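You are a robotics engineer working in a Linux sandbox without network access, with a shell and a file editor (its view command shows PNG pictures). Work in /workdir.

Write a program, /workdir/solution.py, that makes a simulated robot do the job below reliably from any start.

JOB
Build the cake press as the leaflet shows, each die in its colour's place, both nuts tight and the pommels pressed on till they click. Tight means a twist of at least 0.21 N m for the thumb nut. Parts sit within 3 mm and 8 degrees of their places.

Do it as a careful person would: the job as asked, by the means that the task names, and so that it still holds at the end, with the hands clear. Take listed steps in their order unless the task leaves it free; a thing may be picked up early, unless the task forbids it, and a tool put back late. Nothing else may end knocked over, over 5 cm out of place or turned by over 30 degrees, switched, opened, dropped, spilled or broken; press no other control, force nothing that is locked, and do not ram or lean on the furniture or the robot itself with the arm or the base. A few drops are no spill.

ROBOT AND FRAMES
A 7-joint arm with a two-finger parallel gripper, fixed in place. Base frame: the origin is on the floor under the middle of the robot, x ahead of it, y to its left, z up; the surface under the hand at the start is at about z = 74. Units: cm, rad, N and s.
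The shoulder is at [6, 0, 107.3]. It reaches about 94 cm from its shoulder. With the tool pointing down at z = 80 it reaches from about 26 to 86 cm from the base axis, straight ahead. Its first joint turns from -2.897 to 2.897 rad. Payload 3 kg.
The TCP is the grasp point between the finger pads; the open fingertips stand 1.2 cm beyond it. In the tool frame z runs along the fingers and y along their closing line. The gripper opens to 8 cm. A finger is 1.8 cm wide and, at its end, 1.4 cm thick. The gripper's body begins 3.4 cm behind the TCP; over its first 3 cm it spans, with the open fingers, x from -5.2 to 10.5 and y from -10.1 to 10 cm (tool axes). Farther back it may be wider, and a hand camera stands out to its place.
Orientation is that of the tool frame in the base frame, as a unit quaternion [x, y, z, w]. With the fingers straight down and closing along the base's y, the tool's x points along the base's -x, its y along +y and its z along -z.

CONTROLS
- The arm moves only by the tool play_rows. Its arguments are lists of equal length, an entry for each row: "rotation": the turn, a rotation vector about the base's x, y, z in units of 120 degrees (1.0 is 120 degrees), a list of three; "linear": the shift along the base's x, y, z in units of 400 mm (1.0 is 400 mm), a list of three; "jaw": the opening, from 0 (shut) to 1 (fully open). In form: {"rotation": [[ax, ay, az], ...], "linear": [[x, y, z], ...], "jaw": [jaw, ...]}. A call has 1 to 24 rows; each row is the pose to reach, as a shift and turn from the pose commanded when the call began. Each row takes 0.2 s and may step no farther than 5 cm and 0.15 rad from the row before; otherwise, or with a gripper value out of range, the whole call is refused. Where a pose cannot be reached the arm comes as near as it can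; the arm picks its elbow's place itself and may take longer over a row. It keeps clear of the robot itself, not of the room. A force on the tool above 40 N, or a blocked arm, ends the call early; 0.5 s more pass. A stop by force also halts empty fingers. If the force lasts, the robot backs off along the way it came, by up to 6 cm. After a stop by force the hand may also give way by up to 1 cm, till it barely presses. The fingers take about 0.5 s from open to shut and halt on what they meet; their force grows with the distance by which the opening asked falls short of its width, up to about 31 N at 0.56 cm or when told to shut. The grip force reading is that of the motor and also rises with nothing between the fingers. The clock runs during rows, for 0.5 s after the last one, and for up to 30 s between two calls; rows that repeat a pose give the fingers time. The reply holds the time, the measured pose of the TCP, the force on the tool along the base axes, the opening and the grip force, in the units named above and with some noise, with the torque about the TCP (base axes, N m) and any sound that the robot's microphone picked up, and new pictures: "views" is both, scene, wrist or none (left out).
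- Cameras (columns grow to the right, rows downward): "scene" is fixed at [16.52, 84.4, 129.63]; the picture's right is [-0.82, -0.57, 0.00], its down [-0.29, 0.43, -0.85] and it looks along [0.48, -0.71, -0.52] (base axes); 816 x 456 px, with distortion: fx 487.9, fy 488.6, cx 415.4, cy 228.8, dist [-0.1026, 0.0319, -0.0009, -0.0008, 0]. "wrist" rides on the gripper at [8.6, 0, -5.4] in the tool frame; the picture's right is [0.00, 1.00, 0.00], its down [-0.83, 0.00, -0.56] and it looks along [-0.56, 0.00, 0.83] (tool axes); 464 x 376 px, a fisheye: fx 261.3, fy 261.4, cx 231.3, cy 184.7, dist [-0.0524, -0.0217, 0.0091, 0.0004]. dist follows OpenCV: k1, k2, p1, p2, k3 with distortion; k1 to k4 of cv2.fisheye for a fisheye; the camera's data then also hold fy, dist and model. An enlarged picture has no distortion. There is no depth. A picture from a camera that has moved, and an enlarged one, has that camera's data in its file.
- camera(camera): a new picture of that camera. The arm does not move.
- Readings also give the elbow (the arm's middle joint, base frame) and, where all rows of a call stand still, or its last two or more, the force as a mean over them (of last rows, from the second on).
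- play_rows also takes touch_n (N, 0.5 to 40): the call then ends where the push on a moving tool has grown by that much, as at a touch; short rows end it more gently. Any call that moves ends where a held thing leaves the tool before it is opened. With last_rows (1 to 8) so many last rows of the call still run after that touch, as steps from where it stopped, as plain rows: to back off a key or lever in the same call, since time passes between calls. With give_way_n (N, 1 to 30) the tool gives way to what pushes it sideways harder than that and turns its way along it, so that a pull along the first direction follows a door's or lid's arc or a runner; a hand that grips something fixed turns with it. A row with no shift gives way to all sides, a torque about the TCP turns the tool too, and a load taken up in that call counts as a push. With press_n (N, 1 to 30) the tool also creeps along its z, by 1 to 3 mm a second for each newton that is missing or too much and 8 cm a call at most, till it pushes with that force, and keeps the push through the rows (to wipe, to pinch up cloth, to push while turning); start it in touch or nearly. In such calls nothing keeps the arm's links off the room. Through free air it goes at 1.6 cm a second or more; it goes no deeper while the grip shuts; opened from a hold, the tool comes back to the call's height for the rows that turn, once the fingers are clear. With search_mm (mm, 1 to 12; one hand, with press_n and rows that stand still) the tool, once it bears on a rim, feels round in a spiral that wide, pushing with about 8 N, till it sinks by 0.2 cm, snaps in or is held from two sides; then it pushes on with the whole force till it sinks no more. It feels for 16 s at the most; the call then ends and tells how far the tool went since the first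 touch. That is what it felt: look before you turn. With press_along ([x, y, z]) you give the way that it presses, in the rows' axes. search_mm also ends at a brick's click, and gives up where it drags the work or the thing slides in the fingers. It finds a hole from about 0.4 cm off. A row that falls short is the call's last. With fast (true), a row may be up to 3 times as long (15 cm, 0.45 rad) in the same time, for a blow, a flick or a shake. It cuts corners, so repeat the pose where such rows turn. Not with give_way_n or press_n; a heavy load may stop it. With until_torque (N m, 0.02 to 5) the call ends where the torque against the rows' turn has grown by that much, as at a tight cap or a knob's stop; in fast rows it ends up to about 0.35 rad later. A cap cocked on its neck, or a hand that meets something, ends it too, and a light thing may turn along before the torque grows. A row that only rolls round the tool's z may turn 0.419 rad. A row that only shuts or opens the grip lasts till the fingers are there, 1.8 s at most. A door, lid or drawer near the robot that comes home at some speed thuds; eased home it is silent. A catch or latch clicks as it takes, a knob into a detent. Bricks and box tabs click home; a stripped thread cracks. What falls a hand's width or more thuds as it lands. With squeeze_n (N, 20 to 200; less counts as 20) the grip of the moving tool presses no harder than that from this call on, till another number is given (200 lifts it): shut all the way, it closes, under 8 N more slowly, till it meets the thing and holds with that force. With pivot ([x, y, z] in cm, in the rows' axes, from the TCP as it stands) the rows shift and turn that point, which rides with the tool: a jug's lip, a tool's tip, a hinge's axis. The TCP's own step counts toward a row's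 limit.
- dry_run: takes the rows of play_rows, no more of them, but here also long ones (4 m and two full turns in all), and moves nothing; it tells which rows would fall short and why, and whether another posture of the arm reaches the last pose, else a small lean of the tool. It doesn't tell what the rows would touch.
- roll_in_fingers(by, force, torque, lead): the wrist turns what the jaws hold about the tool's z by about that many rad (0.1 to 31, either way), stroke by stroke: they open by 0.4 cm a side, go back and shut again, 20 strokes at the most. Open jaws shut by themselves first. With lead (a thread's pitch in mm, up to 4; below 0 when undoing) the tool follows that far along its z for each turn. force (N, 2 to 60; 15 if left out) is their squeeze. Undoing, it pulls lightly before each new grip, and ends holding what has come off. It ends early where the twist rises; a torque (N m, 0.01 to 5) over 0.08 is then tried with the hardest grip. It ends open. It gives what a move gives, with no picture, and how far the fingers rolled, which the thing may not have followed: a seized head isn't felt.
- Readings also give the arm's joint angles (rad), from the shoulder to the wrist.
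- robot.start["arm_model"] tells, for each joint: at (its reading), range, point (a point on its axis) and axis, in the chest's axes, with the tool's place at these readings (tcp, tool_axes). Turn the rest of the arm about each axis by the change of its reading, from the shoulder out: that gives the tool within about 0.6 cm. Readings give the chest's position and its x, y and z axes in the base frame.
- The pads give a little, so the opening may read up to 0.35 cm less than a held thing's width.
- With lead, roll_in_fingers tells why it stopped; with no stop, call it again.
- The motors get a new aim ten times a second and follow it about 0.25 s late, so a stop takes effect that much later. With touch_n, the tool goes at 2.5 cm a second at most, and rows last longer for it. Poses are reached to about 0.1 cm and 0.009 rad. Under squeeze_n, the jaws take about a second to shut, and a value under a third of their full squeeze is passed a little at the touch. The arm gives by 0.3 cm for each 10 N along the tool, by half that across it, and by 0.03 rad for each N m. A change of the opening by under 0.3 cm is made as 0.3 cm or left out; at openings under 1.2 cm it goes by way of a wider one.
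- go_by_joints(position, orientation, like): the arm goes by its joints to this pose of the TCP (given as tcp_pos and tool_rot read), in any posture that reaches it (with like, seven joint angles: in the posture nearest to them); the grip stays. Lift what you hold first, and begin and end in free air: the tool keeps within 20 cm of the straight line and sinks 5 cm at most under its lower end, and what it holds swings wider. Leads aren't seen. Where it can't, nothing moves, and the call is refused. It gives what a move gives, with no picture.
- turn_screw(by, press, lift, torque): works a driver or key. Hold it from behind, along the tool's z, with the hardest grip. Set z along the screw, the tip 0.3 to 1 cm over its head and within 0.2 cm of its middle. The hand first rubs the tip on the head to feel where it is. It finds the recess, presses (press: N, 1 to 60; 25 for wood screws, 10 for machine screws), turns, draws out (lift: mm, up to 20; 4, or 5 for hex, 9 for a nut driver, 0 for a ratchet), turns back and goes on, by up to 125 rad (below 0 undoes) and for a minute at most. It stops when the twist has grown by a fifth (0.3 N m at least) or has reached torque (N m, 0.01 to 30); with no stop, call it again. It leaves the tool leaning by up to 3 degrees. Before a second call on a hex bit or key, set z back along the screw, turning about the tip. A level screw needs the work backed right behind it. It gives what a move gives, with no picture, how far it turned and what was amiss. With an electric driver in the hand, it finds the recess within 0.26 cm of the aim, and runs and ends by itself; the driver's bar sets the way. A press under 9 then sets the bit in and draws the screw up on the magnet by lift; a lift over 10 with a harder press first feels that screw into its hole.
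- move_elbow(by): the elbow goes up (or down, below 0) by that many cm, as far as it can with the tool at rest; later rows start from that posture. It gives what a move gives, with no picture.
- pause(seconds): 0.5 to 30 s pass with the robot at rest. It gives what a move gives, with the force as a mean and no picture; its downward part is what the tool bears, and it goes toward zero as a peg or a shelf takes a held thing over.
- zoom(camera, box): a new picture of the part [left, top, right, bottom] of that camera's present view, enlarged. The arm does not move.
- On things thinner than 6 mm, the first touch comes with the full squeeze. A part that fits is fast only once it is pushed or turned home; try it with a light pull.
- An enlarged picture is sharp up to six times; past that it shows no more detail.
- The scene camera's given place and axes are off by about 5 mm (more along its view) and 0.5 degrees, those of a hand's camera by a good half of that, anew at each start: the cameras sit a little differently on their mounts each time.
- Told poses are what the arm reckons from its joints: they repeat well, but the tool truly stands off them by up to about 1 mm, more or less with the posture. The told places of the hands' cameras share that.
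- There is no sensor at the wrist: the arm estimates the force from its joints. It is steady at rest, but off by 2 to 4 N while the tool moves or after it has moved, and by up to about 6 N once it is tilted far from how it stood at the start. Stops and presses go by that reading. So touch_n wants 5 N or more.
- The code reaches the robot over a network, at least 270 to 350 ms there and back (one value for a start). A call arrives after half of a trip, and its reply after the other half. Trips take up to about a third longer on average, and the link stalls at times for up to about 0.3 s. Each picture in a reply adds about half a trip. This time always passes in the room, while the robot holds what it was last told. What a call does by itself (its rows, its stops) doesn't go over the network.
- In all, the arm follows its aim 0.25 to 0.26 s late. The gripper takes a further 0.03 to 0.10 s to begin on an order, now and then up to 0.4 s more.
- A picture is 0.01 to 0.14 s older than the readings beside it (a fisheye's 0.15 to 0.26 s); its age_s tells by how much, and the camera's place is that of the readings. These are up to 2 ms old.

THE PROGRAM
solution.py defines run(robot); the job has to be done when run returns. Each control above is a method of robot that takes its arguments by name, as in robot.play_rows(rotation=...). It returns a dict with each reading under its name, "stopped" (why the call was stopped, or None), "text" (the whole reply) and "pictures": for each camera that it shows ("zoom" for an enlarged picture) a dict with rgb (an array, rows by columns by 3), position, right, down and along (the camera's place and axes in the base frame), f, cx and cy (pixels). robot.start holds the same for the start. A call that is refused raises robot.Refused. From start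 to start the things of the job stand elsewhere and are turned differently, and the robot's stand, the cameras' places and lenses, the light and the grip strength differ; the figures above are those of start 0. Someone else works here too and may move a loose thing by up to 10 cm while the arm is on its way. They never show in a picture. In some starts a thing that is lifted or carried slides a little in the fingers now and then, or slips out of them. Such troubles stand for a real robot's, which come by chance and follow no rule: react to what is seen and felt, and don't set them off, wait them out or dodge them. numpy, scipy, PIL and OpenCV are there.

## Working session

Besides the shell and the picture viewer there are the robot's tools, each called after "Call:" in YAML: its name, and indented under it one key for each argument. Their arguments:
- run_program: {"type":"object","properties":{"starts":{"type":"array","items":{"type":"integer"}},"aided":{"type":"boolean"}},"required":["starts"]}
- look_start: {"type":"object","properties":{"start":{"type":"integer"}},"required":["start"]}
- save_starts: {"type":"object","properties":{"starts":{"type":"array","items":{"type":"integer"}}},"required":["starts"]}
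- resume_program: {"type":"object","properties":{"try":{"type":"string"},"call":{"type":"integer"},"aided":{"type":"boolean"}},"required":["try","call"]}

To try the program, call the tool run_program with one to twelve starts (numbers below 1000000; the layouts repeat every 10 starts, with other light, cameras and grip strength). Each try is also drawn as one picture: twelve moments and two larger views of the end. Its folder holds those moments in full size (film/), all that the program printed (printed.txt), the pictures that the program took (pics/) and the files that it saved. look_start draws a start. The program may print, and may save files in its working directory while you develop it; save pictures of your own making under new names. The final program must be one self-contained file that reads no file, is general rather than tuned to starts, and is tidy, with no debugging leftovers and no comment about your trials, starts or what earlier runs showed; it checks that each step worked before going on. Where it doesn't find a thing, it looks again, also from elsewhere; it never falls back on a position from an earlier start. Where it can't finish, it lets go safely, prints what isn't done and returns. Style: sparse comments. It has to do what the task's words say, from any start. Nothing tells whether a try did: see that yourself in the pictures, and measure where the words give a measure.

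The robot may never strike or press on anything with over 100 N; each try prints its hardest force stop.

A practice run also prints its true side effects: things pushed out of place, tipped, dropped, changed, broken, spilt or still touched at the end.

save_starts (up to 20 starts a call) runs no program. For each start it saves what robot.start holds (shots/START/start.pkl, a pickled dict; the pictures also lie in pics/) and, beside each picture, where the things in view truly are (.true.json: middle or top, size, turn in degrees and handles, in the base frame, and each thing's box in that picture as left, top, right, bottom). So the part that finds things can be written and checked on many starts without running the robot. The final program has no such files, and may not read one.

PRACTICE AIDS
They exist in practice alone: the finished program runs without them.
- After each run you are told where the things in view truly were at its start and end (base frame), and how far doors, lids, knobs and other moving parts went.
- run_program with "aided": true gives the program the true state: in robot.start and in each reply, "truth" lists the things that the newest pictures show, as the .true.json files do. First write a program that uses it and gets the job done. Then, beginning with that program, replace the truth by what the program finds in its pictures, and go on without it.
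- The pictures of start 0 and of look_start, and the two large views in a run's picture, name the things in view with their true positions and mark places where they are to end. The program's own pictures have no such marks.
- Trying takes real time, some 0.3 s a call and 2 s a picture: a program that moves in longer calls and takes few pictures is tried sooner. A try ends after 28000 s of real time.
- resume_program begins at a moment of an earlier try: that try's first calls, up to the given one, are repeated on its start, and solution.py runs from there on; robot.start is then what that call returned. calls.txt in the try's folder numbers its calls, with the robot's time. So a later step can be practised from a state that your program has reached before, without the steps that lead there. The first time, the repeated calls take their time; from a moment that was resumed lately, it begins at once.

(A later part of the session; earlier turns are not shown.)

```bash
cd /workdir; ls; wc -l src/*.py dev/*.py; cat src/a_geom.py src/b_shapes.py src/c_parts.py
```

```text
dev
pics
runs
shots
solution.py
src
start0
   97 src/a_geom.py
   87 src/b_shapes.py
   65 src/c_parts.py
  119 src/d_view.py
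   85 src/e_map.py
   97 src/f_arm.py
  124 src/g_room.py
   69 src/h_eye.py
  144 src/i_bench.py
  114 src/j_handle.py
  235 src/k_job.py
   42 dev/base.py
   55 dev/cal1.py
   41 dev/cal2.py
   13 dev/common.py
   13 dev/d1.py
   14 dev/d2.py
   24 dev/d3.py
   24 dev/d4.py
   45 dev/det1.py
   29 dev/det2.py
   39 dev/dims.py
   43 dev/harness.py
   11 dev/mont.py
   10 dev/off.py
   30 dev/pics.py
   20 dev/prof.py
   27 dev/refit.py
    6 dev/sheet.py
   29 dev/st1.py
   19 dev/state.py
   10 dev/stats.py
   21 dev/t_fine.py
   20 dev/t_job.py
    6 dev/t_survey.py
   11 dev/t_x.py
    7 dev/v1.py
 1845 total
"""Builds the three-cake press with one arm and its wrist camera. Units: cm, rad, N."""
import itertools
from contextlib import contextmanager
from dataclasses import dataclass, field

import cv2
import numpy as np
from scipy import ndimage
from scipy.optimize import least_squares
from scipy.spatial import cKDTree
from scipy.spatial.transform import Rotation

X, Y, Z = np.eye(3)
DOWN = np.diag([-1.0, 1.0, -1.0])


class Trouble(Exception):
    """A step did not work."""


def turn(vector):
    return Rotation.from_rotvec(vector).as_matrix()


def turn_of(matrix):
    return Rotation.from_matrix(matrix).as_rotvec()


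def unit(v):
    return v / np.maximum(np.linalg.norm(v, axis=-1, keepdims=True), 1e-9)


def heading(angle):
    return np.stack([np.cos(angle), np.sin(angle), np.zeros_like(angle)], -1)


def wrap(angle, span=2 * np.pi):
    return (angle + span / 2) % span - span / 2


def apart(a, b):
    return float(np.hypot(a[0] - b[0], a[1] - b[1]))


def level(p, z):
    return np.array([p[0], p[1], z], float)


def swing(a, b):
    """The shortest turn that takes direction a to direction b."""
    axis = np.cross(a, b)
    return unit(axis) * np.arctan2(np.linalg.norm(axis), a @ b)


def grid(*axes):
    """All sums of steps along the given (direction, reach, step) axes."""
    lines = [np.outer(np.arange(-round(reach / step), round(reach / step) + 1) * step, way)
             for way, reach, step in axes]
    points = np.zeros((1, 3))
    for line in lines:
        points = (points[:, None] + line).reshape(-1, 3)
    return points


@dataclass
class Pose:
    p: np.ndarray
    R: np.ndarray = field(default_factory=lambda: np.eye(3))

    def __matmul__(self, other):
        return Pose(self.p + self.R @ other.p, self.R @ other.R)

    def inverse(self):
        return Pose(-self.R.T @ self.p, self.R.T)

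    def out(self, points):
        return np.asarray(points, float) @ self.R.T + self.p

    def into(self, points):
        return (np.asarray(points, float) - self.p) @ self.R

    def moved(self, shift, spin=(0, 0, 0)):
        return Pose(self.p + shift, turn(spin) @ self.R)

    def gap(self, other):
        return float(np.linalg.norm(other.p - self.p)), float(np.linalg.norm(turn_of(other.R @ self.R.T)))

    def toward(self, other, share):
        return self.moved(share * (other.p - self.p), share * turn_of(other.R @ self.R.T))

    @property
    def tilt(self):
        return float(np.arccos(np.clip(self.R[2, 2], -1, 1)))

    @property
    def yaw(self):
        return float(np.arctan2(self.R[1, 0], self.R[0, 0]))


# Shapes. edges(eye) gives the edge points seen from there, each with the direction across its edge.

def across(points, tangents, eye):
    return unit(np.cross(tangents, points - eye))


def circle(radius, centre, count):
    angles = (np.arange(count) + 0.5) * 2 * np.pi / count
    return radius * heading(angles) + centre, heading(angles + np.pi / 2)


class Turned:
    """A solid of revolution, given by its half section as (radius, height) corners.
    Only what lies above the given height shows; rough is how far the real thing is from round."""
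    CELL = 0.01

    def __init__(self, *section, above=-1.0, rough=0.0):
        self.section = np.array(section, float)
        self.radius, self.height = self.section.max(0)
        self.above, self.rough = above, rough
        solid = np.zeros((int(self.height / self.CELL) + 9, int(self.radius / self.CELL) + 9), np.uint8)
        cv2.fillPoly(solid, [np.round(self.section / self.CELL).astype(np.int32) + [0, 4]], 1)
        self.solid = cv2.erode(solid, np.ones((3, 3), np.uint8)) > 0

    def rings(self):
        corners = self.section[np.linalg.norm(self.section - np.roll(self.section, 1, 0), axis=1) > 0.3]
        middles = (self.section + np.roll(self.section, 1, 0))[np.abs(np.diff(self.section[:, 1], prepend=0)) > 3] / 2
        return np.vstack([circle(r, h * Z, int(1 + 7 * r))[0] for r, h in (*corners, *middles)])

    def edges(self, eye):
        points, normals = [], []
        sides = np.roll(self.section, -1, 0) - self.section
        ways = unit(sides)
        distance, bearing = np.hypot(eye[0], eye[1]) + 1e-6, np.arctan2(eye[1], eye[0])
        for i, (r, h) in enumerate(self.section):
            if r > 0 and ways[i] @ ways[i - 1] < 0.93:
                p, t = circle(r, h * Z, int(30 + 25 * r))
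                points.append(p)
                normals.append(across(p, t, eye))
            nr, nz = ways[i, 1], -ways[i, 0]
            length = np.linalg.norm(sides[i])
            if nr > 0.05 and length > 0.2:
                count = int(3 + 4 * length)
                rs, hs = (self.section[i] + np.outer((np.arange(count) + 0.5) / count, sides[i])).T
                cosine = (rs * nr + (hs - eye[2]) * nz) / (distance * nr)
                ok = np.abs(cosine) < 1
                for sign in (1, -1):
                    out = heading(bearing + sign * np.arccos(cosine[ok]))
                    points.append(out * rs[ok, None] + np.outer(hs[ok], Z))
                    normals.append(out * nr + nz * Z)
        points, normals = np.vstack(points), np.vstack(normals)
        rays = points[:, None] + unit(eye - points)[:, None] * np.geomspace(0.03, 11, 90)[:, None]
        rows = np.clip(rays[..., 2] / self.CELL + 4.5, 0, self.solid.shape[0] - 1).astype(int)
        cols = np.clip(np.hypot(rays[..., 0], rays[..., 1]) / self.CELL + 0.5, 0, self.solid.shape[1] - 1)
        seen = ~self.solid[rows, cols.astype(int)].any(1) & (points[:, 2] > self.above)
        return points[seen], normals[seen]


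class Drawn:
    """Level rectangles (x, y, z, length, width) and circles (x, y, z, radius)."""
    rough = 0.0

    def __init__(self, rectangles=(), circles=()):
        parts = [circle(r, np.array([x, y, z]), int(24 + 18 * r)) for x, y, z, r in circles]
        for x, y, z, length, width in rectangles:
            for sign in (1, -1):
                for along, other, a, b in ((X, Y, length, width), (Y, X, width, length)):
                    steps = np.linspace(-1, 1, int(8 + 1.5 * a)) * max(a / 2 - 0.8, 0.3 * a)
                    parts.append((np.outer(steps, along) + sign * b / 2 * other + [x, y, z],
                                  np.tile(along, (len(steps), 1))))
        self.points, self.tangents = (np.vstack(p) for p in zip(*parts))

    def edges(self, eye):
        return self.points, across(self.points, self.tangents, eye)


class Group:
    rough = 0.0

    def __init__(self, *members):
        self.members = [(shape, np.array(at, float)) for shape, at in members]

    def edges(self, eye):
        found = [(shape.edges(eye - at), at) for shape, at in self.members]
        return np.vstack([e[0] + at for e, at in found]), np.vstack([e[1] for e, _ in found])


# The press. Heights count from each part's underside; the base's frame lies in the middle of its top,
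# with x along it and the yellow stripe toward -y.

PITCH, SPAN = 7.8, 13.5
BASE_THICK, SHOULDER, STUD_TOP = 1.6, 6.15, 8.6

PEG = Turned((0, 0), (0.5, 0), (0.5, 0.45), (0.35, 0.6), (0, 0.6), above=0.1)
POST = Turned((0, 0), (0.9, 0), (0.9, SHOULDER - 0.15), (0.75, SHOULDER), (0.4, SHOULDER),
              (0.4, STUD_TOP - 0.1), (0.3, STUD_TOP), (0, STUD_TOP), above=4.5)
STRIPE = Drawn([(0, -3.8, 0, 8, 1)])
PEGS = Group(*((PEG, k * PITCH * X) for k in (-1, 0, 1)))
POSTS = Group((POST, -SPAN * X), (POST, SPAN * X))
BASE = Group((STRIPE, 0 * X), (PEGS, 0 * X), (POSTS, 0 * X))


def drilled(length, width, thick, big, small):
    holes = [(k * PITCH, 0, thick, big) for k in (-1, 0, 1)] + [(k * SPAN, 0, thick, small) for k in (-1, 1)]
    return Drawn([(0, 0, thick, length - 0.06, width - 0.06)], holes)


DIE = Turned((0, 0), (2.13, 0), (2.2, 0.07), (2.2, 1.5), (2.1, 1.6), (0, 1.6), above=0.02)
TUBE = Turned((2.26, 0.05), (2.46, 0.05), (2.46, 3.38), (2.26, 3.38))
PLUNGER = Turned((0, 0), (2.05, 0), (2.2, 0.15), (2.2, 0.91), (0.5, 0.91), (0.5, 9.05), (0.35, 9.2), (0, 9.2))
BUSH = Turned((0.55, 0), (0.7, 0), (0.795, 0.1), (0.795, 1.04), (1.3, 1.04), (1.3, 1.86), (1.26, 1.9),
              (0.61, 1.9), (0.55, 1.84))
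NUT = Turned((0.44, 0), (0.9, 0), (0.9, 0.58), (1.61, 0.58), (1.61, 1.72), (0.52, 1.72), (0.44, 1.64), above=0.3)
POMMEL = Turned((0, 0), (0.98, 0), (0.98, 1.58), (1.5, 1.58), (1.5, 2.38), (1.22, 2.66), (0.85, 2.89),
                (0.45, 3.04), (0, 3.1))

# What shows of a seat from above.
DIE_TOP, TUBE_TOP = Turned(*DIE.section, above=1.0), Turned(*TUBE.section, above=3.0)
STEM_TOP, STUD = Turned(*PLUNGER.section, above=8.0), Turned(*POST.section, above=7.4)
FLANGE = Turned(*BUSH.section, above=1.1)


@dataclass(eq=False)
class Kind:
    name: str
    count: int
    shape: object
    width: float
    height: float
    tips: float           # height of the fingertips in the grasp
    face: tuple           # radius and height of the circle that shows best from above
    tint: tuple           # ranges of log red/green, green/blue and brightness against the wood
    length: float = 0.0


ANY = (-9, 9)
PALE = ((-0.38, -0.05), (-0.48, -0.1), (-0.25, 9))
YELLOW = Kind('yellow die', 1, DIE, 4.4, 1.6, 0.88, (2.2, 1.55), ((-0.3, 0.2), (0.17, 9), ANY))
RED = Kind('red die', 1, DIE, 4.4, 1.6, 0.88, (2.2, 1.55), ((0.2, 9), (-9, 0.1), ANY))
GREEN = Kind('green die', 1, DIE, 4.4, 1.6, 0.88, (2.2, 1.55), ((-9, -0.38), (-0.2, 9), ANY))
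TUBES = Kind('tube', 3, TUBE, 4.92, 3.4, 1.8, (2.36, 3.4), ((-0.2, 0.2), (-0.25, 0.17), (-9, 0.3)))
PLUNGERS = Kind('plunger', 3, PLUNGER, 1.0, 9.2, 6.8, (2.2, 0.9), PALE)
BUSHES = Kind('bush', 3, BUSH, 2.6, 1.9, 0.9, (1.3, 1.9), ((-0.25, 0.45), (-0.25, 9), ANY))
NUTS = Kind('thumb nut', 2, NUT, 3.2, 1.72, 0.35, (1.6, 1.7), ((0.1, 9), (-0.25, 9), ANY))
POMMELS = Kind('pommel', 3, POMMEL, 3.0, 3.1, 1.1, (1.5, 2.3), ((-0.4, 0.02), (-0.55, -0.05), (-9, -0.1)))
ROUND = (YELLOW, RED, GREEN, TUBES, PLUNGERS, BUSHES, NUTS, POMMELS)
PLATE = Kind('bed plate', 1, drilled(31, 5.8, 0.8, 2.51, 0.98), 5.8, 0.8, 0.1, (2.5, 2.0), PALE, 31)
BAR = Kind('guide bar', 1, drilled(30, 3.6, 1.0, 0.87, 0.48), 3.6, 1.0, 0.25, (0.85, 1.0), PALE, 30)
STAND = Kind('base', 1, BASE, 9.0, 0, 0, (0, BASE_THICK), ((-9, -0.25), (-9, -0.36), ANY), 32)
REST = Kind('rest under the plate', 1, None, 8.5, 1.2, 0, (), (), 27)
```

```bash
cd /workdir; cat src/d_view.py src/e_map.py src/f_arm.py
```

```text
# Pictures and the fitting of shapes to them.

class View:
    """An enlarged (pinhole) picture; hidden(points) tells what the hand covers."""
    MIX = np.array([[0.3, 0.5, 0.2], [1.2, -1.2, 0], [0.45, 0.45, -0.9]], np.float32)

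    def __init__(self, picture, pose, hidden=None):
        self.rgb = np.asarray(picture['rgb'], np.float32)
        self.pose, self.f = pose, picture['f']
        self.centre = np.array([picture['cx'], picture['cy']]) - 0.5
        self.size = np.array(self.rgb.shape[1::-1])
        self.hidden = hidden or (lambda points: np.zeros(len(points), bool))
        self.sharp = cv2.GaussianBlur(self.rgb, (0, 0), 0.9) @ self.MIX.T

    def project(self, points):
        c = self.pose.into(points)
        return c[..., :2] / np.maximum(c[..., 2:], 1e-3) * self.f + self.centre

    def shows(self, points, margin=4):
        uv = self.project(points)
        return ((uv > margin) & (uv < self.size - 1 - margin)).all(-1)

    def sample(self, image, points):
        uv = self.project(points).astype(np.float32)
        return cv2.remap(image, uv[..., 0], uv[..., 1], cv2.INTER_LINEAR, borderMode=cv2.BORDER_REPLICATE)

    def pixel(self, point):
        return float(self.pose.into(point)[..., 2].mean() / self.f)

    def edges(self, shape, pose):
        points, normals = shape.edges(pose.into(self.pose.p))
        points, normals = pose.out(points), normals @ pose.R.T
        seen = self.shows(points) & ~self.hidden(points)
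        return points[seen], normals[seen]

    def match(self, shape, pose, shifts, step):
        """How well the shape's edges lie on the picture's, for each shift."""
        points, normals = self.edges(shape, pose)
        if len(points) < 12:
            return np.zeros(len(shifts))
        thin = 1 + len(points) // 260
        points, normals = points[::thin], normals[::thin]
        blur = max(0.55 * step / self.pixel(points), 0.8)
        soft = cv2.GaussianBlur(self.sharp, (0, 0), blur)
        scale = (blur + 1) / (soft[..., :1] + 20)
        places = points + shifts[:, None]
        gy, gx = (self.sample(g * scale, places) for g in np.gradient(soft, axis=(0, 1)))
        nx, ny = unit(normals @ self.pose.R[:, :2]).T[..., None]
        force = np.linalg.norm(gx * nx + gy * ny, axis=2) - np.linalg.norm(gx * ny - gy * nx, axis=2)
        force = np.maximum(force, 0) * self.shows(places, 0)
        return (force / (force + 0.07)).mean(1)

    def offsets(self, points, normals, reach):
        """Distance to the picture's edge along each normal, and that edge's weight."""
        pixel = self.pixel(points)
        steps = np.arange(-2 * reach - 3, 2 * reach + 4) / 2
        tangents = unit(np.cross(normals, points - self.pose.p))
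        line = points[:, None] + normals[:, None] * (steps * pixel)[:, None]
        values = sum(self.sample(self.sharp, line + tangents[:, None] * k * pixel) for k in (-1.5, 0, 1.5)) / 3
        slope = np.linalg.norm(values[:, 2:] - values[:, :-2], axis=2) / (values[..., 0].mean(1, keepdims=True) + 20)
        before, here, after = slope[:, :-2], slope[:, 1:-1], slope[:, 2:]
        steps = steps[2:-2]
        peaks = np.where((here >= before) & (here > after), here, 0)
        pick = np.arange(len(points)), np.argmax(peaks * np.exp(-0.5 * (steps / (0.7 * reach)) ** 2), 1)
        bend = np.minimum(before[pick] - 2 * here[pick] + after[pick], -1e-9)
        fine = np.clip(0.5 * (before[pick] - after[pick]) / bend, -1, 1)
        force = np.maximum(peaks[pick] - 0.008, 0)
        return (steps[pick[1]] + fine / 2) * pixel, force / (force + 0.03)


def robust(rows, offsets, weights, prior, drift, tolerance):
    """Least squares that drops outliers; prior holds each unknown's spread about -drift."""
    step = np.zeros(rows.shape[1])
    for limit in (3, 2, 1.4, 1, 1):
        miss = (offsets - rows @ step) / (limit * tolerance)
        w = weights * np.maximum(1 - miss ** 2, 0) ** 2 / tolerance ** 2
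        step = np.linalg.solve(rows.T * w @ rows + np.diag(prior ** -2.0),
                               rows.T @ (w * offsets) - drift / prior ** 2)
    return step


def fit(views, shape, pose, spread, frame=np.eye(3), reaches=(5, 4, 3, 2, 2)):
    """Refines a pose. spread: how far it may shift and turn along the frame's axes.
    Returns the pose and the share of the shape's edges that the pictures bear out."""
    prior, drift, support = np.maximum(np.array(spread, float), 1e-5), np.zeros(6), 0.0
    for reach in reaches:
        found = []
        for view in views:
            points, normals = view.edges(shape, pose)
            if len(points) >= 12:
                offsets, weights = view.offsets(points, normals, max(reach, int(2 * shape.rough / view.pixel(points))))
                rows = np.hstack([normals @ frame, np.cross(points - pose.p, normals) @ frame])
                found.append((rows, offsets, weights, np.full(len(points), view.pixel(points))))
        if not found:
            return pose, 0.0
        rows, offsets, weights, pixel = (np.concatenate(f) for f in zip(*found))
        step = robust(rows, offsets, weights, prior, drift, np.maximum(pixel * (0.8 + 0.4 * reach), 2.5 * shape.rough))
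        pose, drift = pose.moved(frame @ step[:3], frame @ step[3:]), drift + step
        close = np.abs(offsets - rows @ step) < np.maximum(1.1 * pixel, 0.015 + shape.rough)
        support = float(np.mean(close * np.minimum(2.5 * weights, 1)))
    return pose, support


def search(view, shape, pose, spread, axes, step, frame=np.eye(3), spins=((0, 0, 0),)):
    """Tries the shape over a grid of (direction, reach) axes and refines the best places."""
    shifts = grid(*((way, reach, step) for way, reach in axes))
    poses = [pose.moved(0, spin) for spin in spins]
    scores = np.array([view.match(shape, p, shifts, step) for p in poses])
    results = []
    for _ in range(3):
        i, k = np.unravel_index(scores.argmax(), scores.shape)
        if results and scores[i, k] < 0.75 * top:
            break
        top = scores[i, k] if not results else top
        results.append(fit([view], shape, poses[i].moved(shifts[k]), spread, frame))
        scores[max(i - 1, 0):i + 2, np.linalg.norm(shifts - shifts[k], axis=1) < 1.8 * step] = 0
    return max(results, key=lambda r: r[1])


class Ground:
    """A wide view redrawn from straight above, for finding things on the table."""
    CELL = 0.14

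    def __init__(self, view, table):
        self.view, self.table, self.z = view, table, table + 1.6
        corners = np.array(list(itertools.product(*zip((0, 0), view.size))))
        rays = np.c_[(corners - view.centre) / view.f, np.ones(4)] @ view.pose.R.T
        feet = view.pose.p + rays * ((self.z - view.pose.p[2]) / np.minimum(rays[:, 2:], -0.4))
        xs, ys = np.meshgrid(*(np.arange(a, b, self.CELL) for a, b in zip(feet.min(0)[:2], feet.max(0))))
        self.points = np.dstack([xs, ys, np.full_like(xs, self.z)])
        self.inside = view.shows(self.points, 2)
        rgb = cv2.GaussianBlur(view.sample(view.rgb, self.points), (0, 0), 0.7)
        logs = np.log(rgb + 8)
        tint = np.dstack([-np.diff(logs), logs[..., 1]])
        woody = self.inside & self.within(tint, ((0.06, 0.45), (0.15, 0.65), ANY))
        self.tint = tint - np.median(tint[woody if woody.any() else self.inside], 0)
        self.wood = self.inside & self.within(self.tint, ((-0.12, 0.16), (-0.13, 0.2), (-1.0, 0.6)))
        soft = rgb @ View.MIX.T
        gy, gx = np.gradient(soft, axis=(0, 1))
        slope = np.sqrt((gx * gx + gy * gy).sum(2)) + 1e-6
        weight = self.inside / (slope * (slope + 0.05 * (soft[..., 0] + 20)))
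        self.grain = (gx * gx - gy * gy).sum(2) * weight, (2 * gx * gy).sum(2) * weight

    @staticmethod
    def within(tint, ranges):
        low, high = np.array(ranges).T
        return ((tint > low) & (tint < high)).all(-1)

    def scale(self, height):
        return (self.view.pose.p[2] - self.z) / (self.view.pose.p[2] - self.table - height)

    def foot(self, point, height):
        return level(self.view.pose.p + (point - self.view.pose.p) / self.scale(height), self.table)

    def rounds(self):
        """(score, kind, place) of every circle with the size and colour of a round part."""
        found = []
        for kind in ROUND:
            radius = kind.face[0] * self.scale(kind.face[1]) / self.CELL
            y, x = np.mgrid[2 * (slice(-int(radius + 3), int(radius + 3) + 1),)]
            r = np.hypot(x, y) + 1e-9
            ring = np.exp(-((r - radius) ** 2))
            ring /= ring.sum() * r * r
            score = sum(cv2.filter2D(g, -1, ring * k, borderType=cv2.BORDER_CONSTANT)
                        for g, k in zip(self.grain, (x * x - y * y, 2 * x * y)))
            spokes = heading(np.arange(32) * np.pi / 16)[:, :2]
            for at in np.argwhere((score > 0.42) & (score == ndimage.maximum_filter(score, 15))):
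                face, around = (tuple(np.clip(np.rint(at + spokes * d), 0, np.array(score.shape) - 1).astype(int).T)
                                for d in (0.68 * radius, radius + 1.0 / self.CELL))
                if (self.inside[face].all() and self.wood[around].mean() > 0.4
                        and self.within(np.median(self.tint[face], 0), kind.tint)):
                    found.append((float(score[tuple(at)]), kind, self.foot(self.points[tuple(at)], kind.face[1])))
        return sorted(found, key=lambda f: -f[0])

    def slab(self, kind):
        """Score and pose of the patch that looks most like a long part."""
        coarse = 3
        mask = (self.within(self.tint, kind.tint) & self.inside).astype(np.float32)
        mask = cv2.blur(mask, (coarse, coarse))[::coarse, ::coarse]
        cell = coarse * self.CELL / self.scale(kind.face[1])
        half = int((kind.length / 2 + 3) / cell)
        y, x = np.mgrid[-half:half + 1, -half:half + 1] * cell
        best = (0.0, None)
        for yaw in np.radians(np.arange(0, 180, 2)):
            u, v = x * np.cos(yaw) + y * np.sin(yaw), y * np.cos(yaw) - x * np.sin(yaw)
            out = np.maximum(np.abs(u) - kind.length / 2, np.abs(v) - kind.width / 2)
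            holes = (np.hypot(wrap(u, PITCH), v) < kind.face[0]) & (np.abs(u) < 1.5 * PITCH)
            body = (out < 0) & ~holes
            around = (out < 1.5) & ~body
            score = cv2.filter2D(mask, -1, body / body.sum() - around / around.sum(), borderType=cv2.BORDER_CONSTANT)
            i, j = np.unravel_index(score.argmax(), score.shape)
            if score[i, j] > best[0]:
                place = self.foot(self.points[coarse * i, coarse * j], kind.face[1])
                best = float(score[i, j]), Pose(place + (kind.face[1] - kind.height) * Z, turn(yaw * Z))
        return best

    def bare(self, points):
        """For points of the table top: whether they are in view, and whether wood shows there."""
        eye = self.view.pose.p
        cells = ((eye + (points - eye) * self.scale(0) - self.points[0, 0]) / self.CELL).astype(np.float32)
        return (cv2.remap(m.astype(np.float32), cells[..., 0], cells[..., 1], cv2.INTER_LINEAR) > 0.5
                for m in (self.inside, self.wood))


class Arm:
    """Moves the hand. A stance is radius, bearing, height, twist against the bearing, and lean (x, y)."""
    FLANGE, OFFSET = 20.7, 8.8
    TWISTS = np.radians([-102, 192])

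    def __init__(self, robot):
        self.robot, self.reading, self.jaw = robot, robot.start, 8.0
        self.aim = self.pose
        self.shoulder = np.add(robot.start['chest position'], robot.start['arm_model']['point'][1])

    @property
    def pose(self):
        return Pose(np.array(self.reading['tcp_pos'], float), Rotation.from_quat(self.reading['tool_rot']).as_matrix())

    @property
    def opening(self):
        return self.reading['opening']

    def bearing(self, point):
        return float(np.arctan2(point[1] - self.shoulder[1], point[0] - self.shoulder[0]))

    def stance(self, pose):
        lean, bearing = swing(-Z, pose.R[:, 2]), self.bearing(pose.p)
        twist = Pose(pose.p, turn(-lean) @ pose.R @ DOWN).yaw - bearing
        middle = self.TWISTS.mean()
        return np.array([apart(pose.p, self.shoulder), bearing, pose.p[2], middle + wrap(twist - middle), *lean[:2]])

    def posed(self, stance):
        radius, bearing, z, twist, *lean = stance
        return Pose(level(self.shoulder + radius * heading(bearing), z),
                    turn([*lean, 0]) @ turn((bearing + twist) * Z) @ DOWN)

    def at(self, point, twist=0.0, lean=0.0):
        """The hand at a point; with a lean above 0 the fingers point away from the robot."""
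        bearing = self.bearing(point)
        return self.posed([apart(point, self.shoulder), bearing, point[2], twist,
                           *lean * heading(bearing - np.pi / 2)[:2]])

    def wrist(self, pose):
        along = pose.R[:, 2]
        flange = pose.p - self.FLANGE * along
        home = self.shoulder - flange
        return flange + self.OFFSET * unit(home - (home @ along) * along)

    def reaches(self, pose, spare=0.0):
        return (21.5 + spare < np.linalg.norm(self.wrist(pose) - self.shoulder) < 71.3 - spare
                and self.TWISTS[0] <= self.stance(pose)[3] <= self.TWISTS[1])

    def call(self, control, **arguments):
        self.reading = getattr(self.robot, control)(**arguments)
        self.aim = self.pose
        return self.reading['stopped']

    def play(self, poses, **options):
        """Runs through the poses, one a row. Returns why it was stopped, or None."""
        for first in range(0, len(poses), 24):
            rows, aim = poses[first:first + 24], self.aim
            stopped = self.call('play_rows', linear=[((row.p - aim.p) / 40).tolist() for row in rows],
                                rotation=[(turn_of(row.R @ aim.R.T) / np.radians(120)).tolist() for row in rows],
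                                jaw=[self.jaw / 8] * len(rows), **options)
            if stopped:
                return stopped
            # The joints move in small steps, so a reading only nudges the belief in what was commanded.
            if 'press_n' not in options:
                self.aim = rows[-1].toward(self.pose, 0.25 if first + 24 >= len(poses) else 0)
        return None

    def follow(self, path, step=4.5, **options):
        """Goes along a path with a soft start and end, by at most step cm a row."""
        path = [self.aim, *path]
        marks = np.cumsum([0] + [max(np.divide(a.gap(b), (step, min(0.04 * step + 0.01, 0.135)))) + 1e-9
                                 for a, b in zip(path, path[1:])])
        count = int(np.ceil(marks[-1])) + (2 if step > 1 else 0)
        speeds = np.minimum(np.minimum(np.arange(count) + 1, count - np.arange(count)), 2 if step > 1 else 1)
        places = np.interp(np.cumsum(speeds) / speeds.sum() * marks[-1], marks, np.arange(len(path)))
        legs = np.minimum(places.astype(int), len(path) - 2)
        return self.play([path[i].toward(path[i + 1], s - i) for i, s in zip(legs, places)], **options)

    def go(self, *path, step=4.5):
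        stopped = self.follow(path, step)
        if stopped:
            raise Trouble(f'the arm was stopped: {stopped}')

    def creep(self, goal):
        """Goes slowly, and no further than to a touch."""
        if self.follow([goal], 0.5, touch_n=8):
            raise Trouble('the hand met something on its way')

    def grip(self, opening):
        self.jaw = float(np.clip(opening, 0, 8))
        self.play([self.aim] * 4)

    def raise_elbow(self):
        if abs(self.reading['joint angles'][2]) > 0.45:
            self.call('move_elbow', by=25)
```

```bash
cd /workdir; cat src/g_room.py src/h_eye.py src/i_bench.py
```

```text
def hand_boxes(opening):
    """Fingers, body, cable box, camera, its stalk and wrist, as (low, high) corners in the tool frame."""
    w = opening / 2
    fingers = [box for side in (1, -1) for box in (((-0.9, side * w, -0.6), (0.9, side * (w + 1.4), 1.2)),
                                                   ((-1.1, side * w, -3.4), (1.1, side * (w + 2.5), -0.6)))]
    return np.sort(fingers + [((-2.1, -10.3, -10.3), (2.1, 10.3, -3.3)), ((-5.3, -1.7, -10), (-2, 1.7, -4.2)),
                              ((7, -1.3, -10), (10.9, 1.3, -4.3)), ((2, -1.3, -10), (7.5, 1.3, -6)),
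                              ((-5, -5, -28), (5, 5, -10))], axis=1)


@dataclass(eq=False)
class Thing:
    kind: Kind
    pose: Pose
    fitted: bool = False

    def outline(self):
        """Points all over it that the hand must keep off, in its own frame."""
        kind = self.kind
        if not kind.length:
            return kind.shape.rings()
        top = grid((X, kind.length / 2, kind.length / 30), (Y, kind.width / 2, kind.width / 6)) + kind.height * Z
        if kind is STAND:
            return np.vstack([top, POST.rings() + SPAN * X, POST.rings() - SPAN * X])
        return np.vstack([top, top - kind.height * Z])

    def points(self):
        return self.pose.out(self.outline())

    def covers(self, points, margin):
        local = np.abs(self.pose.into(points))
        if self.kind.length:
            return (local[..., 0] < self.kind.length / 2 + margin) & (local[..., 1] < self.kind.width / 2 + margin)
        return np.hypot(local[..., 0], local[..., 1]) < self.kind.shape.radius + margin


class Room:
    """What stands where: the parts, and whatever else hides the table's wood."""
    CELL = 0.5

    def __init__(self, arm, table):
        self.arm, self.table, self.things = arm, table, []
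        reach = np.arange(-110, 110, self.CELL)
        self.cells = np.dstack([*np.meshgrid(reach, reach), np.zeros((len(reach),) * 2)]) + level(arm.shoulder, 0)
        self.seen, self.wood = np.zeros((2, *self.cells.shape[:2]), bool)
        self.clutter = np.zeros((0, 3))

    def note(self, ground):
        seen, wood = ground.bare(self.cells + self.table * Z)
        self.seen |= seen
        self.wood |= wood
        for thing in self.things:
            self.wood |= thing.covers(self.cells + self.table * Z, 1.5)
        depth = ndimage.distance_transform_edt(self.seen & ~self.wood) * self.CELL
        depth = np.where(depth > 0.6, ndimage.maximum_filter(depth, 3), 0)
        depth[np.linalg.norm(self.cells - level(self.arm.shoulder, 0), axis=2) < 40] = 0
        cells, depth = self.cells[::3, ::3], ndimage.maximum_filter(depth, 2)[::3, ::3]
        self.clutter = (cells + (self.table + np.minimum(2.5 * depth, 26))[..., None] * Z)[depth > 0]

    def open_table(self):
        """A function that tells how far points lie from all things and from the rim of the wood."""
        rim = self.cells[ndimage.binary_dilation(self.wood) & ~self.wood]
        tree = cKDTree(np.vstack([rim, self.obstacles()])[:, :2])

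        def distance(points):
            cells = np.rint((points - self.cells[0, 0]) / self.CELL).astype(int)
            return (tree.query(points[:, :2])[0] * self.wood[cells[:, 1], cells[:, 0]]).min()

        return distance

    def obstacles(self, but=(), unknown=True):
        return np.vstack([self.clutter[:None if unknown else 0]] + [t.points() for t in self.things if t not in but])

    @contextmanager
    def imagining(self, added, removed=()):
        things, self.things = self.things, [t for t in self.things if t not in removed] + added
        yield
        self.things = things

    def clearance(self, pose, boxes, points):
        """Distance from the hand, with all that lies behind it, and from the forearm to the points."""
        local = pose.into(points)
        local = local[(np.abs(local[:, :2]) < 24).all(1) & (local[:, 2] > -30)]
        outside = np.maximum(np.maximum(boxes[:, :1] - local, local - boxes[:, 1:]), 0)
        outside[..., 2] = np.maximum(local[:, 2] - boxes[:, 1:, 2], 0)
        wrist = self.arm.wrist(pose)
        along = unit(self.arm.shoulder + 10 * Z - wrist)
        nearest = wrist + np.clip((points - wrist) @ along, 0, 30)[:, None] * along
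        return min(np.linalg.norm(outside, axis=2).min(initial=20),
                   np.linalg.norm(points - nearest, axis=1).min(initial=30) - 7)

    def best(self, choices, boxes, but=(), margin=0.15):
        """Of (pose, cost) choices, the one in reach that leaves the hand most room; None if none is safe."""
        known, unknown, scored = self.obstacles(but, False), self.clutter, []
        corners = np.array([corner for box in boxes for corner in itertools.product(*box.T)])
        for pose, cost in choices:
            if self.arm.reaches(pose):
                lowest = pose.out(corners)[:, 2].min()
                room = self.clearance(pose, boxes, known[known[:, 2] > lowest - 0.03])
                if room > margin and lowest > self.table + 0.08:
                    doubt = min(self.clearance(pose, boxes, unknown), 3)
                    scored.append((2 * np.sqrt(min(room, 1.8)) + np.sqrt(doubt) - cost, pose))
        return max(scored, key=lambda s: s[0])[1] if scored else None

    def lifted(self, pose, boxes, points, margin):
        """The pose, raised until it is this far from the points."""
        points = points[np.linalg.norm((points - pose.p)[:, :2], axis=1) < 45]
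        while pose.p[2] < self.table + 36 and self.clearance(pose, boxes, points) < margin:
            pose = pose.moved(Z)
        return pose

    def route(self, start, goal, boxes, points, floor, margin):
        """Poses from above start to above goal that pass over everything, with the TCP no lower than floor."""
        a, b = self.arm.stance(start), self.arm.stance(goal)
        change = np.abs(b - a) * [1, max(a[0], b[0]), 0, 14, 20, 20]
        stances = np.linspace(a, b, int(np.linalg.norm(change) / 2) + 2)
        for stance in stances:
            stance[2] = max(stance[2], floor)
            stance[2] = self.lifted(self.arm.posed(stance), boxes, points, margin).p[2]
        heights, order = ndimage.maximum_filter1d(stances[:, 2], 3), np.arange(len(stances))
        stances[:, 2] = (heights - 1.5 * np.abs(order - order[:, None])).max(1)
        return [self.arm.posed(stance) for stance in stances]


class Eye:
    """The wrist camera."""
    WIDE = (110, 8, 354, 252)

    def __init__(self, arm):
        self.arm, picture = arm, arm.robot.start['pictures']['wrist']
        self.lens = np.array([[picture['f'], 0, picture['cx']], [0, picture['fy'], picture['cy']], [0, 0, 1]])
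        self.distortion, self.size = np.array(picture['dist'], float), np.array(np.shape(picture['rgb'])[1::-1])
        told = self.told(picture)
        self.axes = arm.pose.R.T @ told.R
        self.mount = Pose(told.into(picture['position']))

    def told(self, picture):
        """The camera's told axes, set at the TCP."""
        axes = Rotation.from_matrix(np.array([picture['right'], picture['down'], picture['along']]).T)
        return Pose(self.arm.pose.p, axes.as_matrix())

    @property
    def in_tool(self):
        return Pose(np.zeros(3), self.axes) @ self.mount

    def look(self, points=None, load=()):
        """An enlarged picture of the points, or a wide one; load: boxes round what the hand holds."""
        hand, box = self.arm.pose, self.WIDE
        if points is not None:
            rays = (hand @ self.in_tool).into(points)
            rays[:, 2] = np.maximum(rays[:, 2], 0.3 * np.linalg.norm(rays, axis=1))
            uv = cv2.fisheye.projectPoints(rays[None], np.zeros(3), np.zeros(3), self.lens, self.distortion)[0][0]
            low, high = (np.clip(corner, 4, self.size - 4) for corner in (uv.min(0), uv.max(0)))
            half = np.clip((high - low).max() / 2, 36, 150)
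            middle = np.clip((low + high) / 2, half, self.size - half)
            box = (*(middle - half), *(middle + half))
        picture = self.arm.robot.zoom(camera='wrist', box=[float(side) for side in box])['pictures']['zoom']
        boxes = np.array([*hand_boxes(self.arm.opening)[:6], *load]) + [[-0.08], [0.08]]
        eye = self.in_tool.p

        def hidden(places):
            rays = hand.into(places) - eye
            cuts = (boxes[:, :, None] - eye) / np.where(np.abs(rays) < 1e-9, 1e-9, rays)
            enter, leave = cuts.min(1).max(-1), cuts.max(1).min(-1)
            return ((enter < np.minimum(leave, 1)) & (leave > 0)).any(0)

        return View(picture, self.told(picture) @ self.mount, hidden)

    def calibrate(self, sights, base):
        """Finds the camera's mount and the base's pose from (view, base as fitted in it) pairs."""
        cuts = []
        for view, pose in sights:
            points, normals = view.edges(BASE, pose)
            offsets, weights = view.offsets(points, normals, 2)
            good = (weights > 0.4) & (np.abs(offsets) < view.pixel(points))
            planes = normals[good] @ view.pose.R
            marks = view.pose.into(points + normals * offsets[:, None])[good]
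            cuts.append((view.pose, pose.into(points[good]), planes, (planes * marks).sum(1)))

        def poses(x):
            return Pose(x[:3], turn(x[3:6] / 20)), base.moved([x[6], x[7], 0], x[8] / 20 * Z)

        def misses(x):
            error, pose = poses(x)
            return np.concatenate([((camera @ error).into(pose.out(points)) * planes).sum(1) - depths
                                   for camera, points, planes, depths in cuts] + [0.05 * x])

        result = least_squares(misses, np.zeros(9), loss='soft_l1', f_scale=0.03)
        error, pose = poses(result.x)
        self.mount = self.mount @ error
        return pose, float(np.median(np.abs(result.fun)))


def ball(centre, radius):
    return centre + radius * np.vstack([np.eye(3), -np.eye(3)])


class Bench:
    """Gets about over the table and finds things on it."""

    def __init__(self, robot):
        self.arm = Arm(robot)
        self.eye = Eye(self.arm)
        self.room = Room(self.arm, 74.0)
        self.base = self.held = None

    def load(self):
        if not self.held:
            return []
        corners = self.held.points()
        return [(corners.min(0), corners.max(0))]

    def boxes(self, opening=None):
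        return np.array([*hand_boxes(self.arm.opening if opening is None else opening), *self.load()])

    def travel(self, goal):
        """Goes over everything to the goal; what is left of the way down near things is felt."""
        table, boxes, points = self.room.table, self.boxes(max(self.arm.opening, self.arm.jaw)), self.room.obstacles()
        floor = table + (boxes[:, 1, 2].max() + 5 if self.held else 12.5)
        route = self.room.route(self.arm.aim, goal, boxes, points, floor, 2.0)
        near = self.room.lifted(goal.moved(max(floor - goal.p[2], 0) * Z), boxes, points, 2.0)
        self.arm.go(*route, near, step=3.0 if self.held else 4.5)
        if near.p[2] > goal.p[2] + 0.01:
            self.arm.creep(goal)

    def all_round(self, point, lean=0.0):
        """Choices of the hand's turn at a point, the middling ones first."""
        return [(self.arm.at(point, twist, lean), 0.1 * abs(twist - 0.3) + 0.2 * (twist > 2.9))
                for twist in np.radians(np.arange(-100, 191, 5))]

    def overview(self, radius, bearing):
        """A wide picture from high up, with the camera at this radius."""
        pose = self.arm.at(level(self.arm.shoulder + radius * heading(bearing), 0), lean=np.radians(-10))
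        self.travel(pose.moved(level(pose.p, self.room.table + 45) - pose.out(self.eye.in_tool.p)))
        self.arm.raise_elbow()
        return Ground(self.eye.look(), self.room.table)

    def find_base(self):
        start, best = np.clip(self.arm.bearing(self.arm.pose.p), -0.9, 0.9) * 0.6, (0.0, None)
        self.arm.go(self.arm.pose.moved(max(self.room.table + 38 - self.arm.pose.p[2], 0) * Z))
        for radius, step in itertools.product((50, 30), (0, -1, 1, -2, 2, -3, 3)):
            ground = self.overview(radius, start + 0.5 * step * (1 if start > 0 else -1))
            best = max(best, ground.slab(STAND), key=lambda found: found[0])
            if best[0] > 0.75:
                break
        if best[0] < 0.5:
            raise Trouble('the base was not found')
        self.base = Thing(STAND, best[1])
        self.room.things.append(self.base)

    def see_base(self, pose, reach, spin):
        view = self.eye.look(Thing(STAND, pose).points())
        spins = [[0, 0, a] for a in np.arange(-spin, spin + 1e-6, 0.012)]
        found, support = search(view, BASE, pose, [1, 1, 0.5, 0.01, 0.01, 0.03], [(X, reach), (Y, reach)], 0.15,
                                spins=spins)
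        return view, found, support

    def gauge(self):
        """Feels how high the base is, and calibrates the camera on it."""
        arm, base = self.arm, self.base
        inward = -heading(arm.bearing(base.pose.p))
        self.travel(arm.at(base.pose.p + 4 * inward + 32 * Z))
        sights = [self.see_base(base.pose.moved(0, spin * Z), 1.5, 0.048) for spin in (0, np.pi)]
        _, pose, support = max(sights, key=lambda sight: sight[2])
        if support < 0.4:
            raise Trouble('the base does not look as the leaflet shows it')
        base.pose = Pose(pose.p, turn(pose.yaw * Z))
        top = self.feel(base.pose.out([0, 2.5, 0]))
        self.room.table = top - BASE_THICK
        base.pose.p[2] = top
        sights = []
        for twist, along, height in ((-90, 0, 19), (-45, 6, 28), (0, -9, 19), (0, 9, 19), (0, 0, 32),
                                     (45, -6, 28), (90, 0, 19), (135, 6, 24), (180, -6, 19)):
            goal = arm.at(base.pose.out([along, 0, height]), np.radians(twist))
            goal = goal.moved(3 * goal.R[:, 0])
            if arm.reaches(goal, 1):
                self.travel(goal)
                view, pose, support = self.see_base(base.pose, 0.9, 0.012)
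                sights += [(view, pose)] * (support > 0.45)
        if len(sights) < 5:
            raise Trouble('the camera could not be calibrated')
        base.pose, miss = self.eye.calibrate(sights, base.pose)
        note('calibrated', len(sights), miss, self.eye.in_tool.p, np.degrees(turn_of(self.eye.mount.R)), base.pose.p, np.degrees(base.pose.yaw))

    def feel(self, point):
        """Touches a level face with the shut fingertips and returns its height."""
        arm = self.arm
        goal = self.room.best(self.all_round(point + 1.4 * Z), hand_boxes(0))
        arm.grip(0)
        self.travel(goal.moved(0.8 * Z))
        touched = arm.follow([goal.moved(-1.0 * Z)], 0.08, touch_n=5)
        height = arm.pose.p[2] - 1.2
        note('feel', touched, arm.pose.p, arm.reading['wrist_force'], point)
        arm.go(goal.moved(4 * Z))
        arm.jaw = 8.0
        if not touched:
            raise Trouble('the base was not felt where it was seen')
        return height

    def inspect(self, kinds, place, reach=0.9):
        """Looks closely at a place on the table; returns the part standing there, or None."""
        view = self.eye.look(np.vstack([ball(place + k.height / 2 * Z, 0.9 + k.shape.radius) for k in kinds]
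                                       + [ball(place + k.height * Z, 1.4) for k in kinds]))
        fits = [(*search(view, kind.shape, Pose(place), [1, 1, 0.08, 0, 0, 0], [(X, reach), (Y, reach)], 0.1), kind)
                for kind in kinds]
        pose, support, kind = max(fits, key=lambda f: f[1])
        note('inspect', place, [(f[2].name, f[1]) for f in fits])
        return Thing(kind, pose) if support > 0.45 else None

    def take_stock(self, ground):
        """Adds what a wide picture newly shows to the room."""
        things, tried = self.room.things, []
        for kind in (PLATE, BAR):
            if not any(thing.kind is kind for thing in things):
                score, pose = ground.slab(kind)
                things += [Thing(kind, pose)] * (score > 0.72)
        sightings = ground.rounds()
        for thing in [t for t in things if t.kind in ROUND and not t.fitted and ground.view.shows(t.points(), 12).all()]:
            if not any(kind is thing.kind and apart(place, thing.pose.p) < 1 for _, kind, place in sightings):
                if not self.inspect([thing.kind], thing.pose.p):
                    things.remove(thing)
        for score, _, place in sightings:
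            if score < 0.52 or any(t.covers(place, 0.3) for t in things) or any(apart(place, p) < 2 for p in tried):
                continue
            tried.append(place)
            kinds = list(dict.fromkeys(k for s, k, p in sightings if apart(p, place) < 1.2 and s > score - 0.15))
            thing = self.inspect(kinds, place)
            things += [thing] * (thing is not None)
        self.room.note(ground)

    def survey(self, shift=0.0):
        middle = self.arm.bearing(self.base.pose.p) + shift
        for radius, angles in ((27, (-50, 0, 50)), (58, (56, 28, 0, -28, -56))):
            for angle in angles:
                self.take_stock(self.overview(radius, middle + np.radians(angle)))
```

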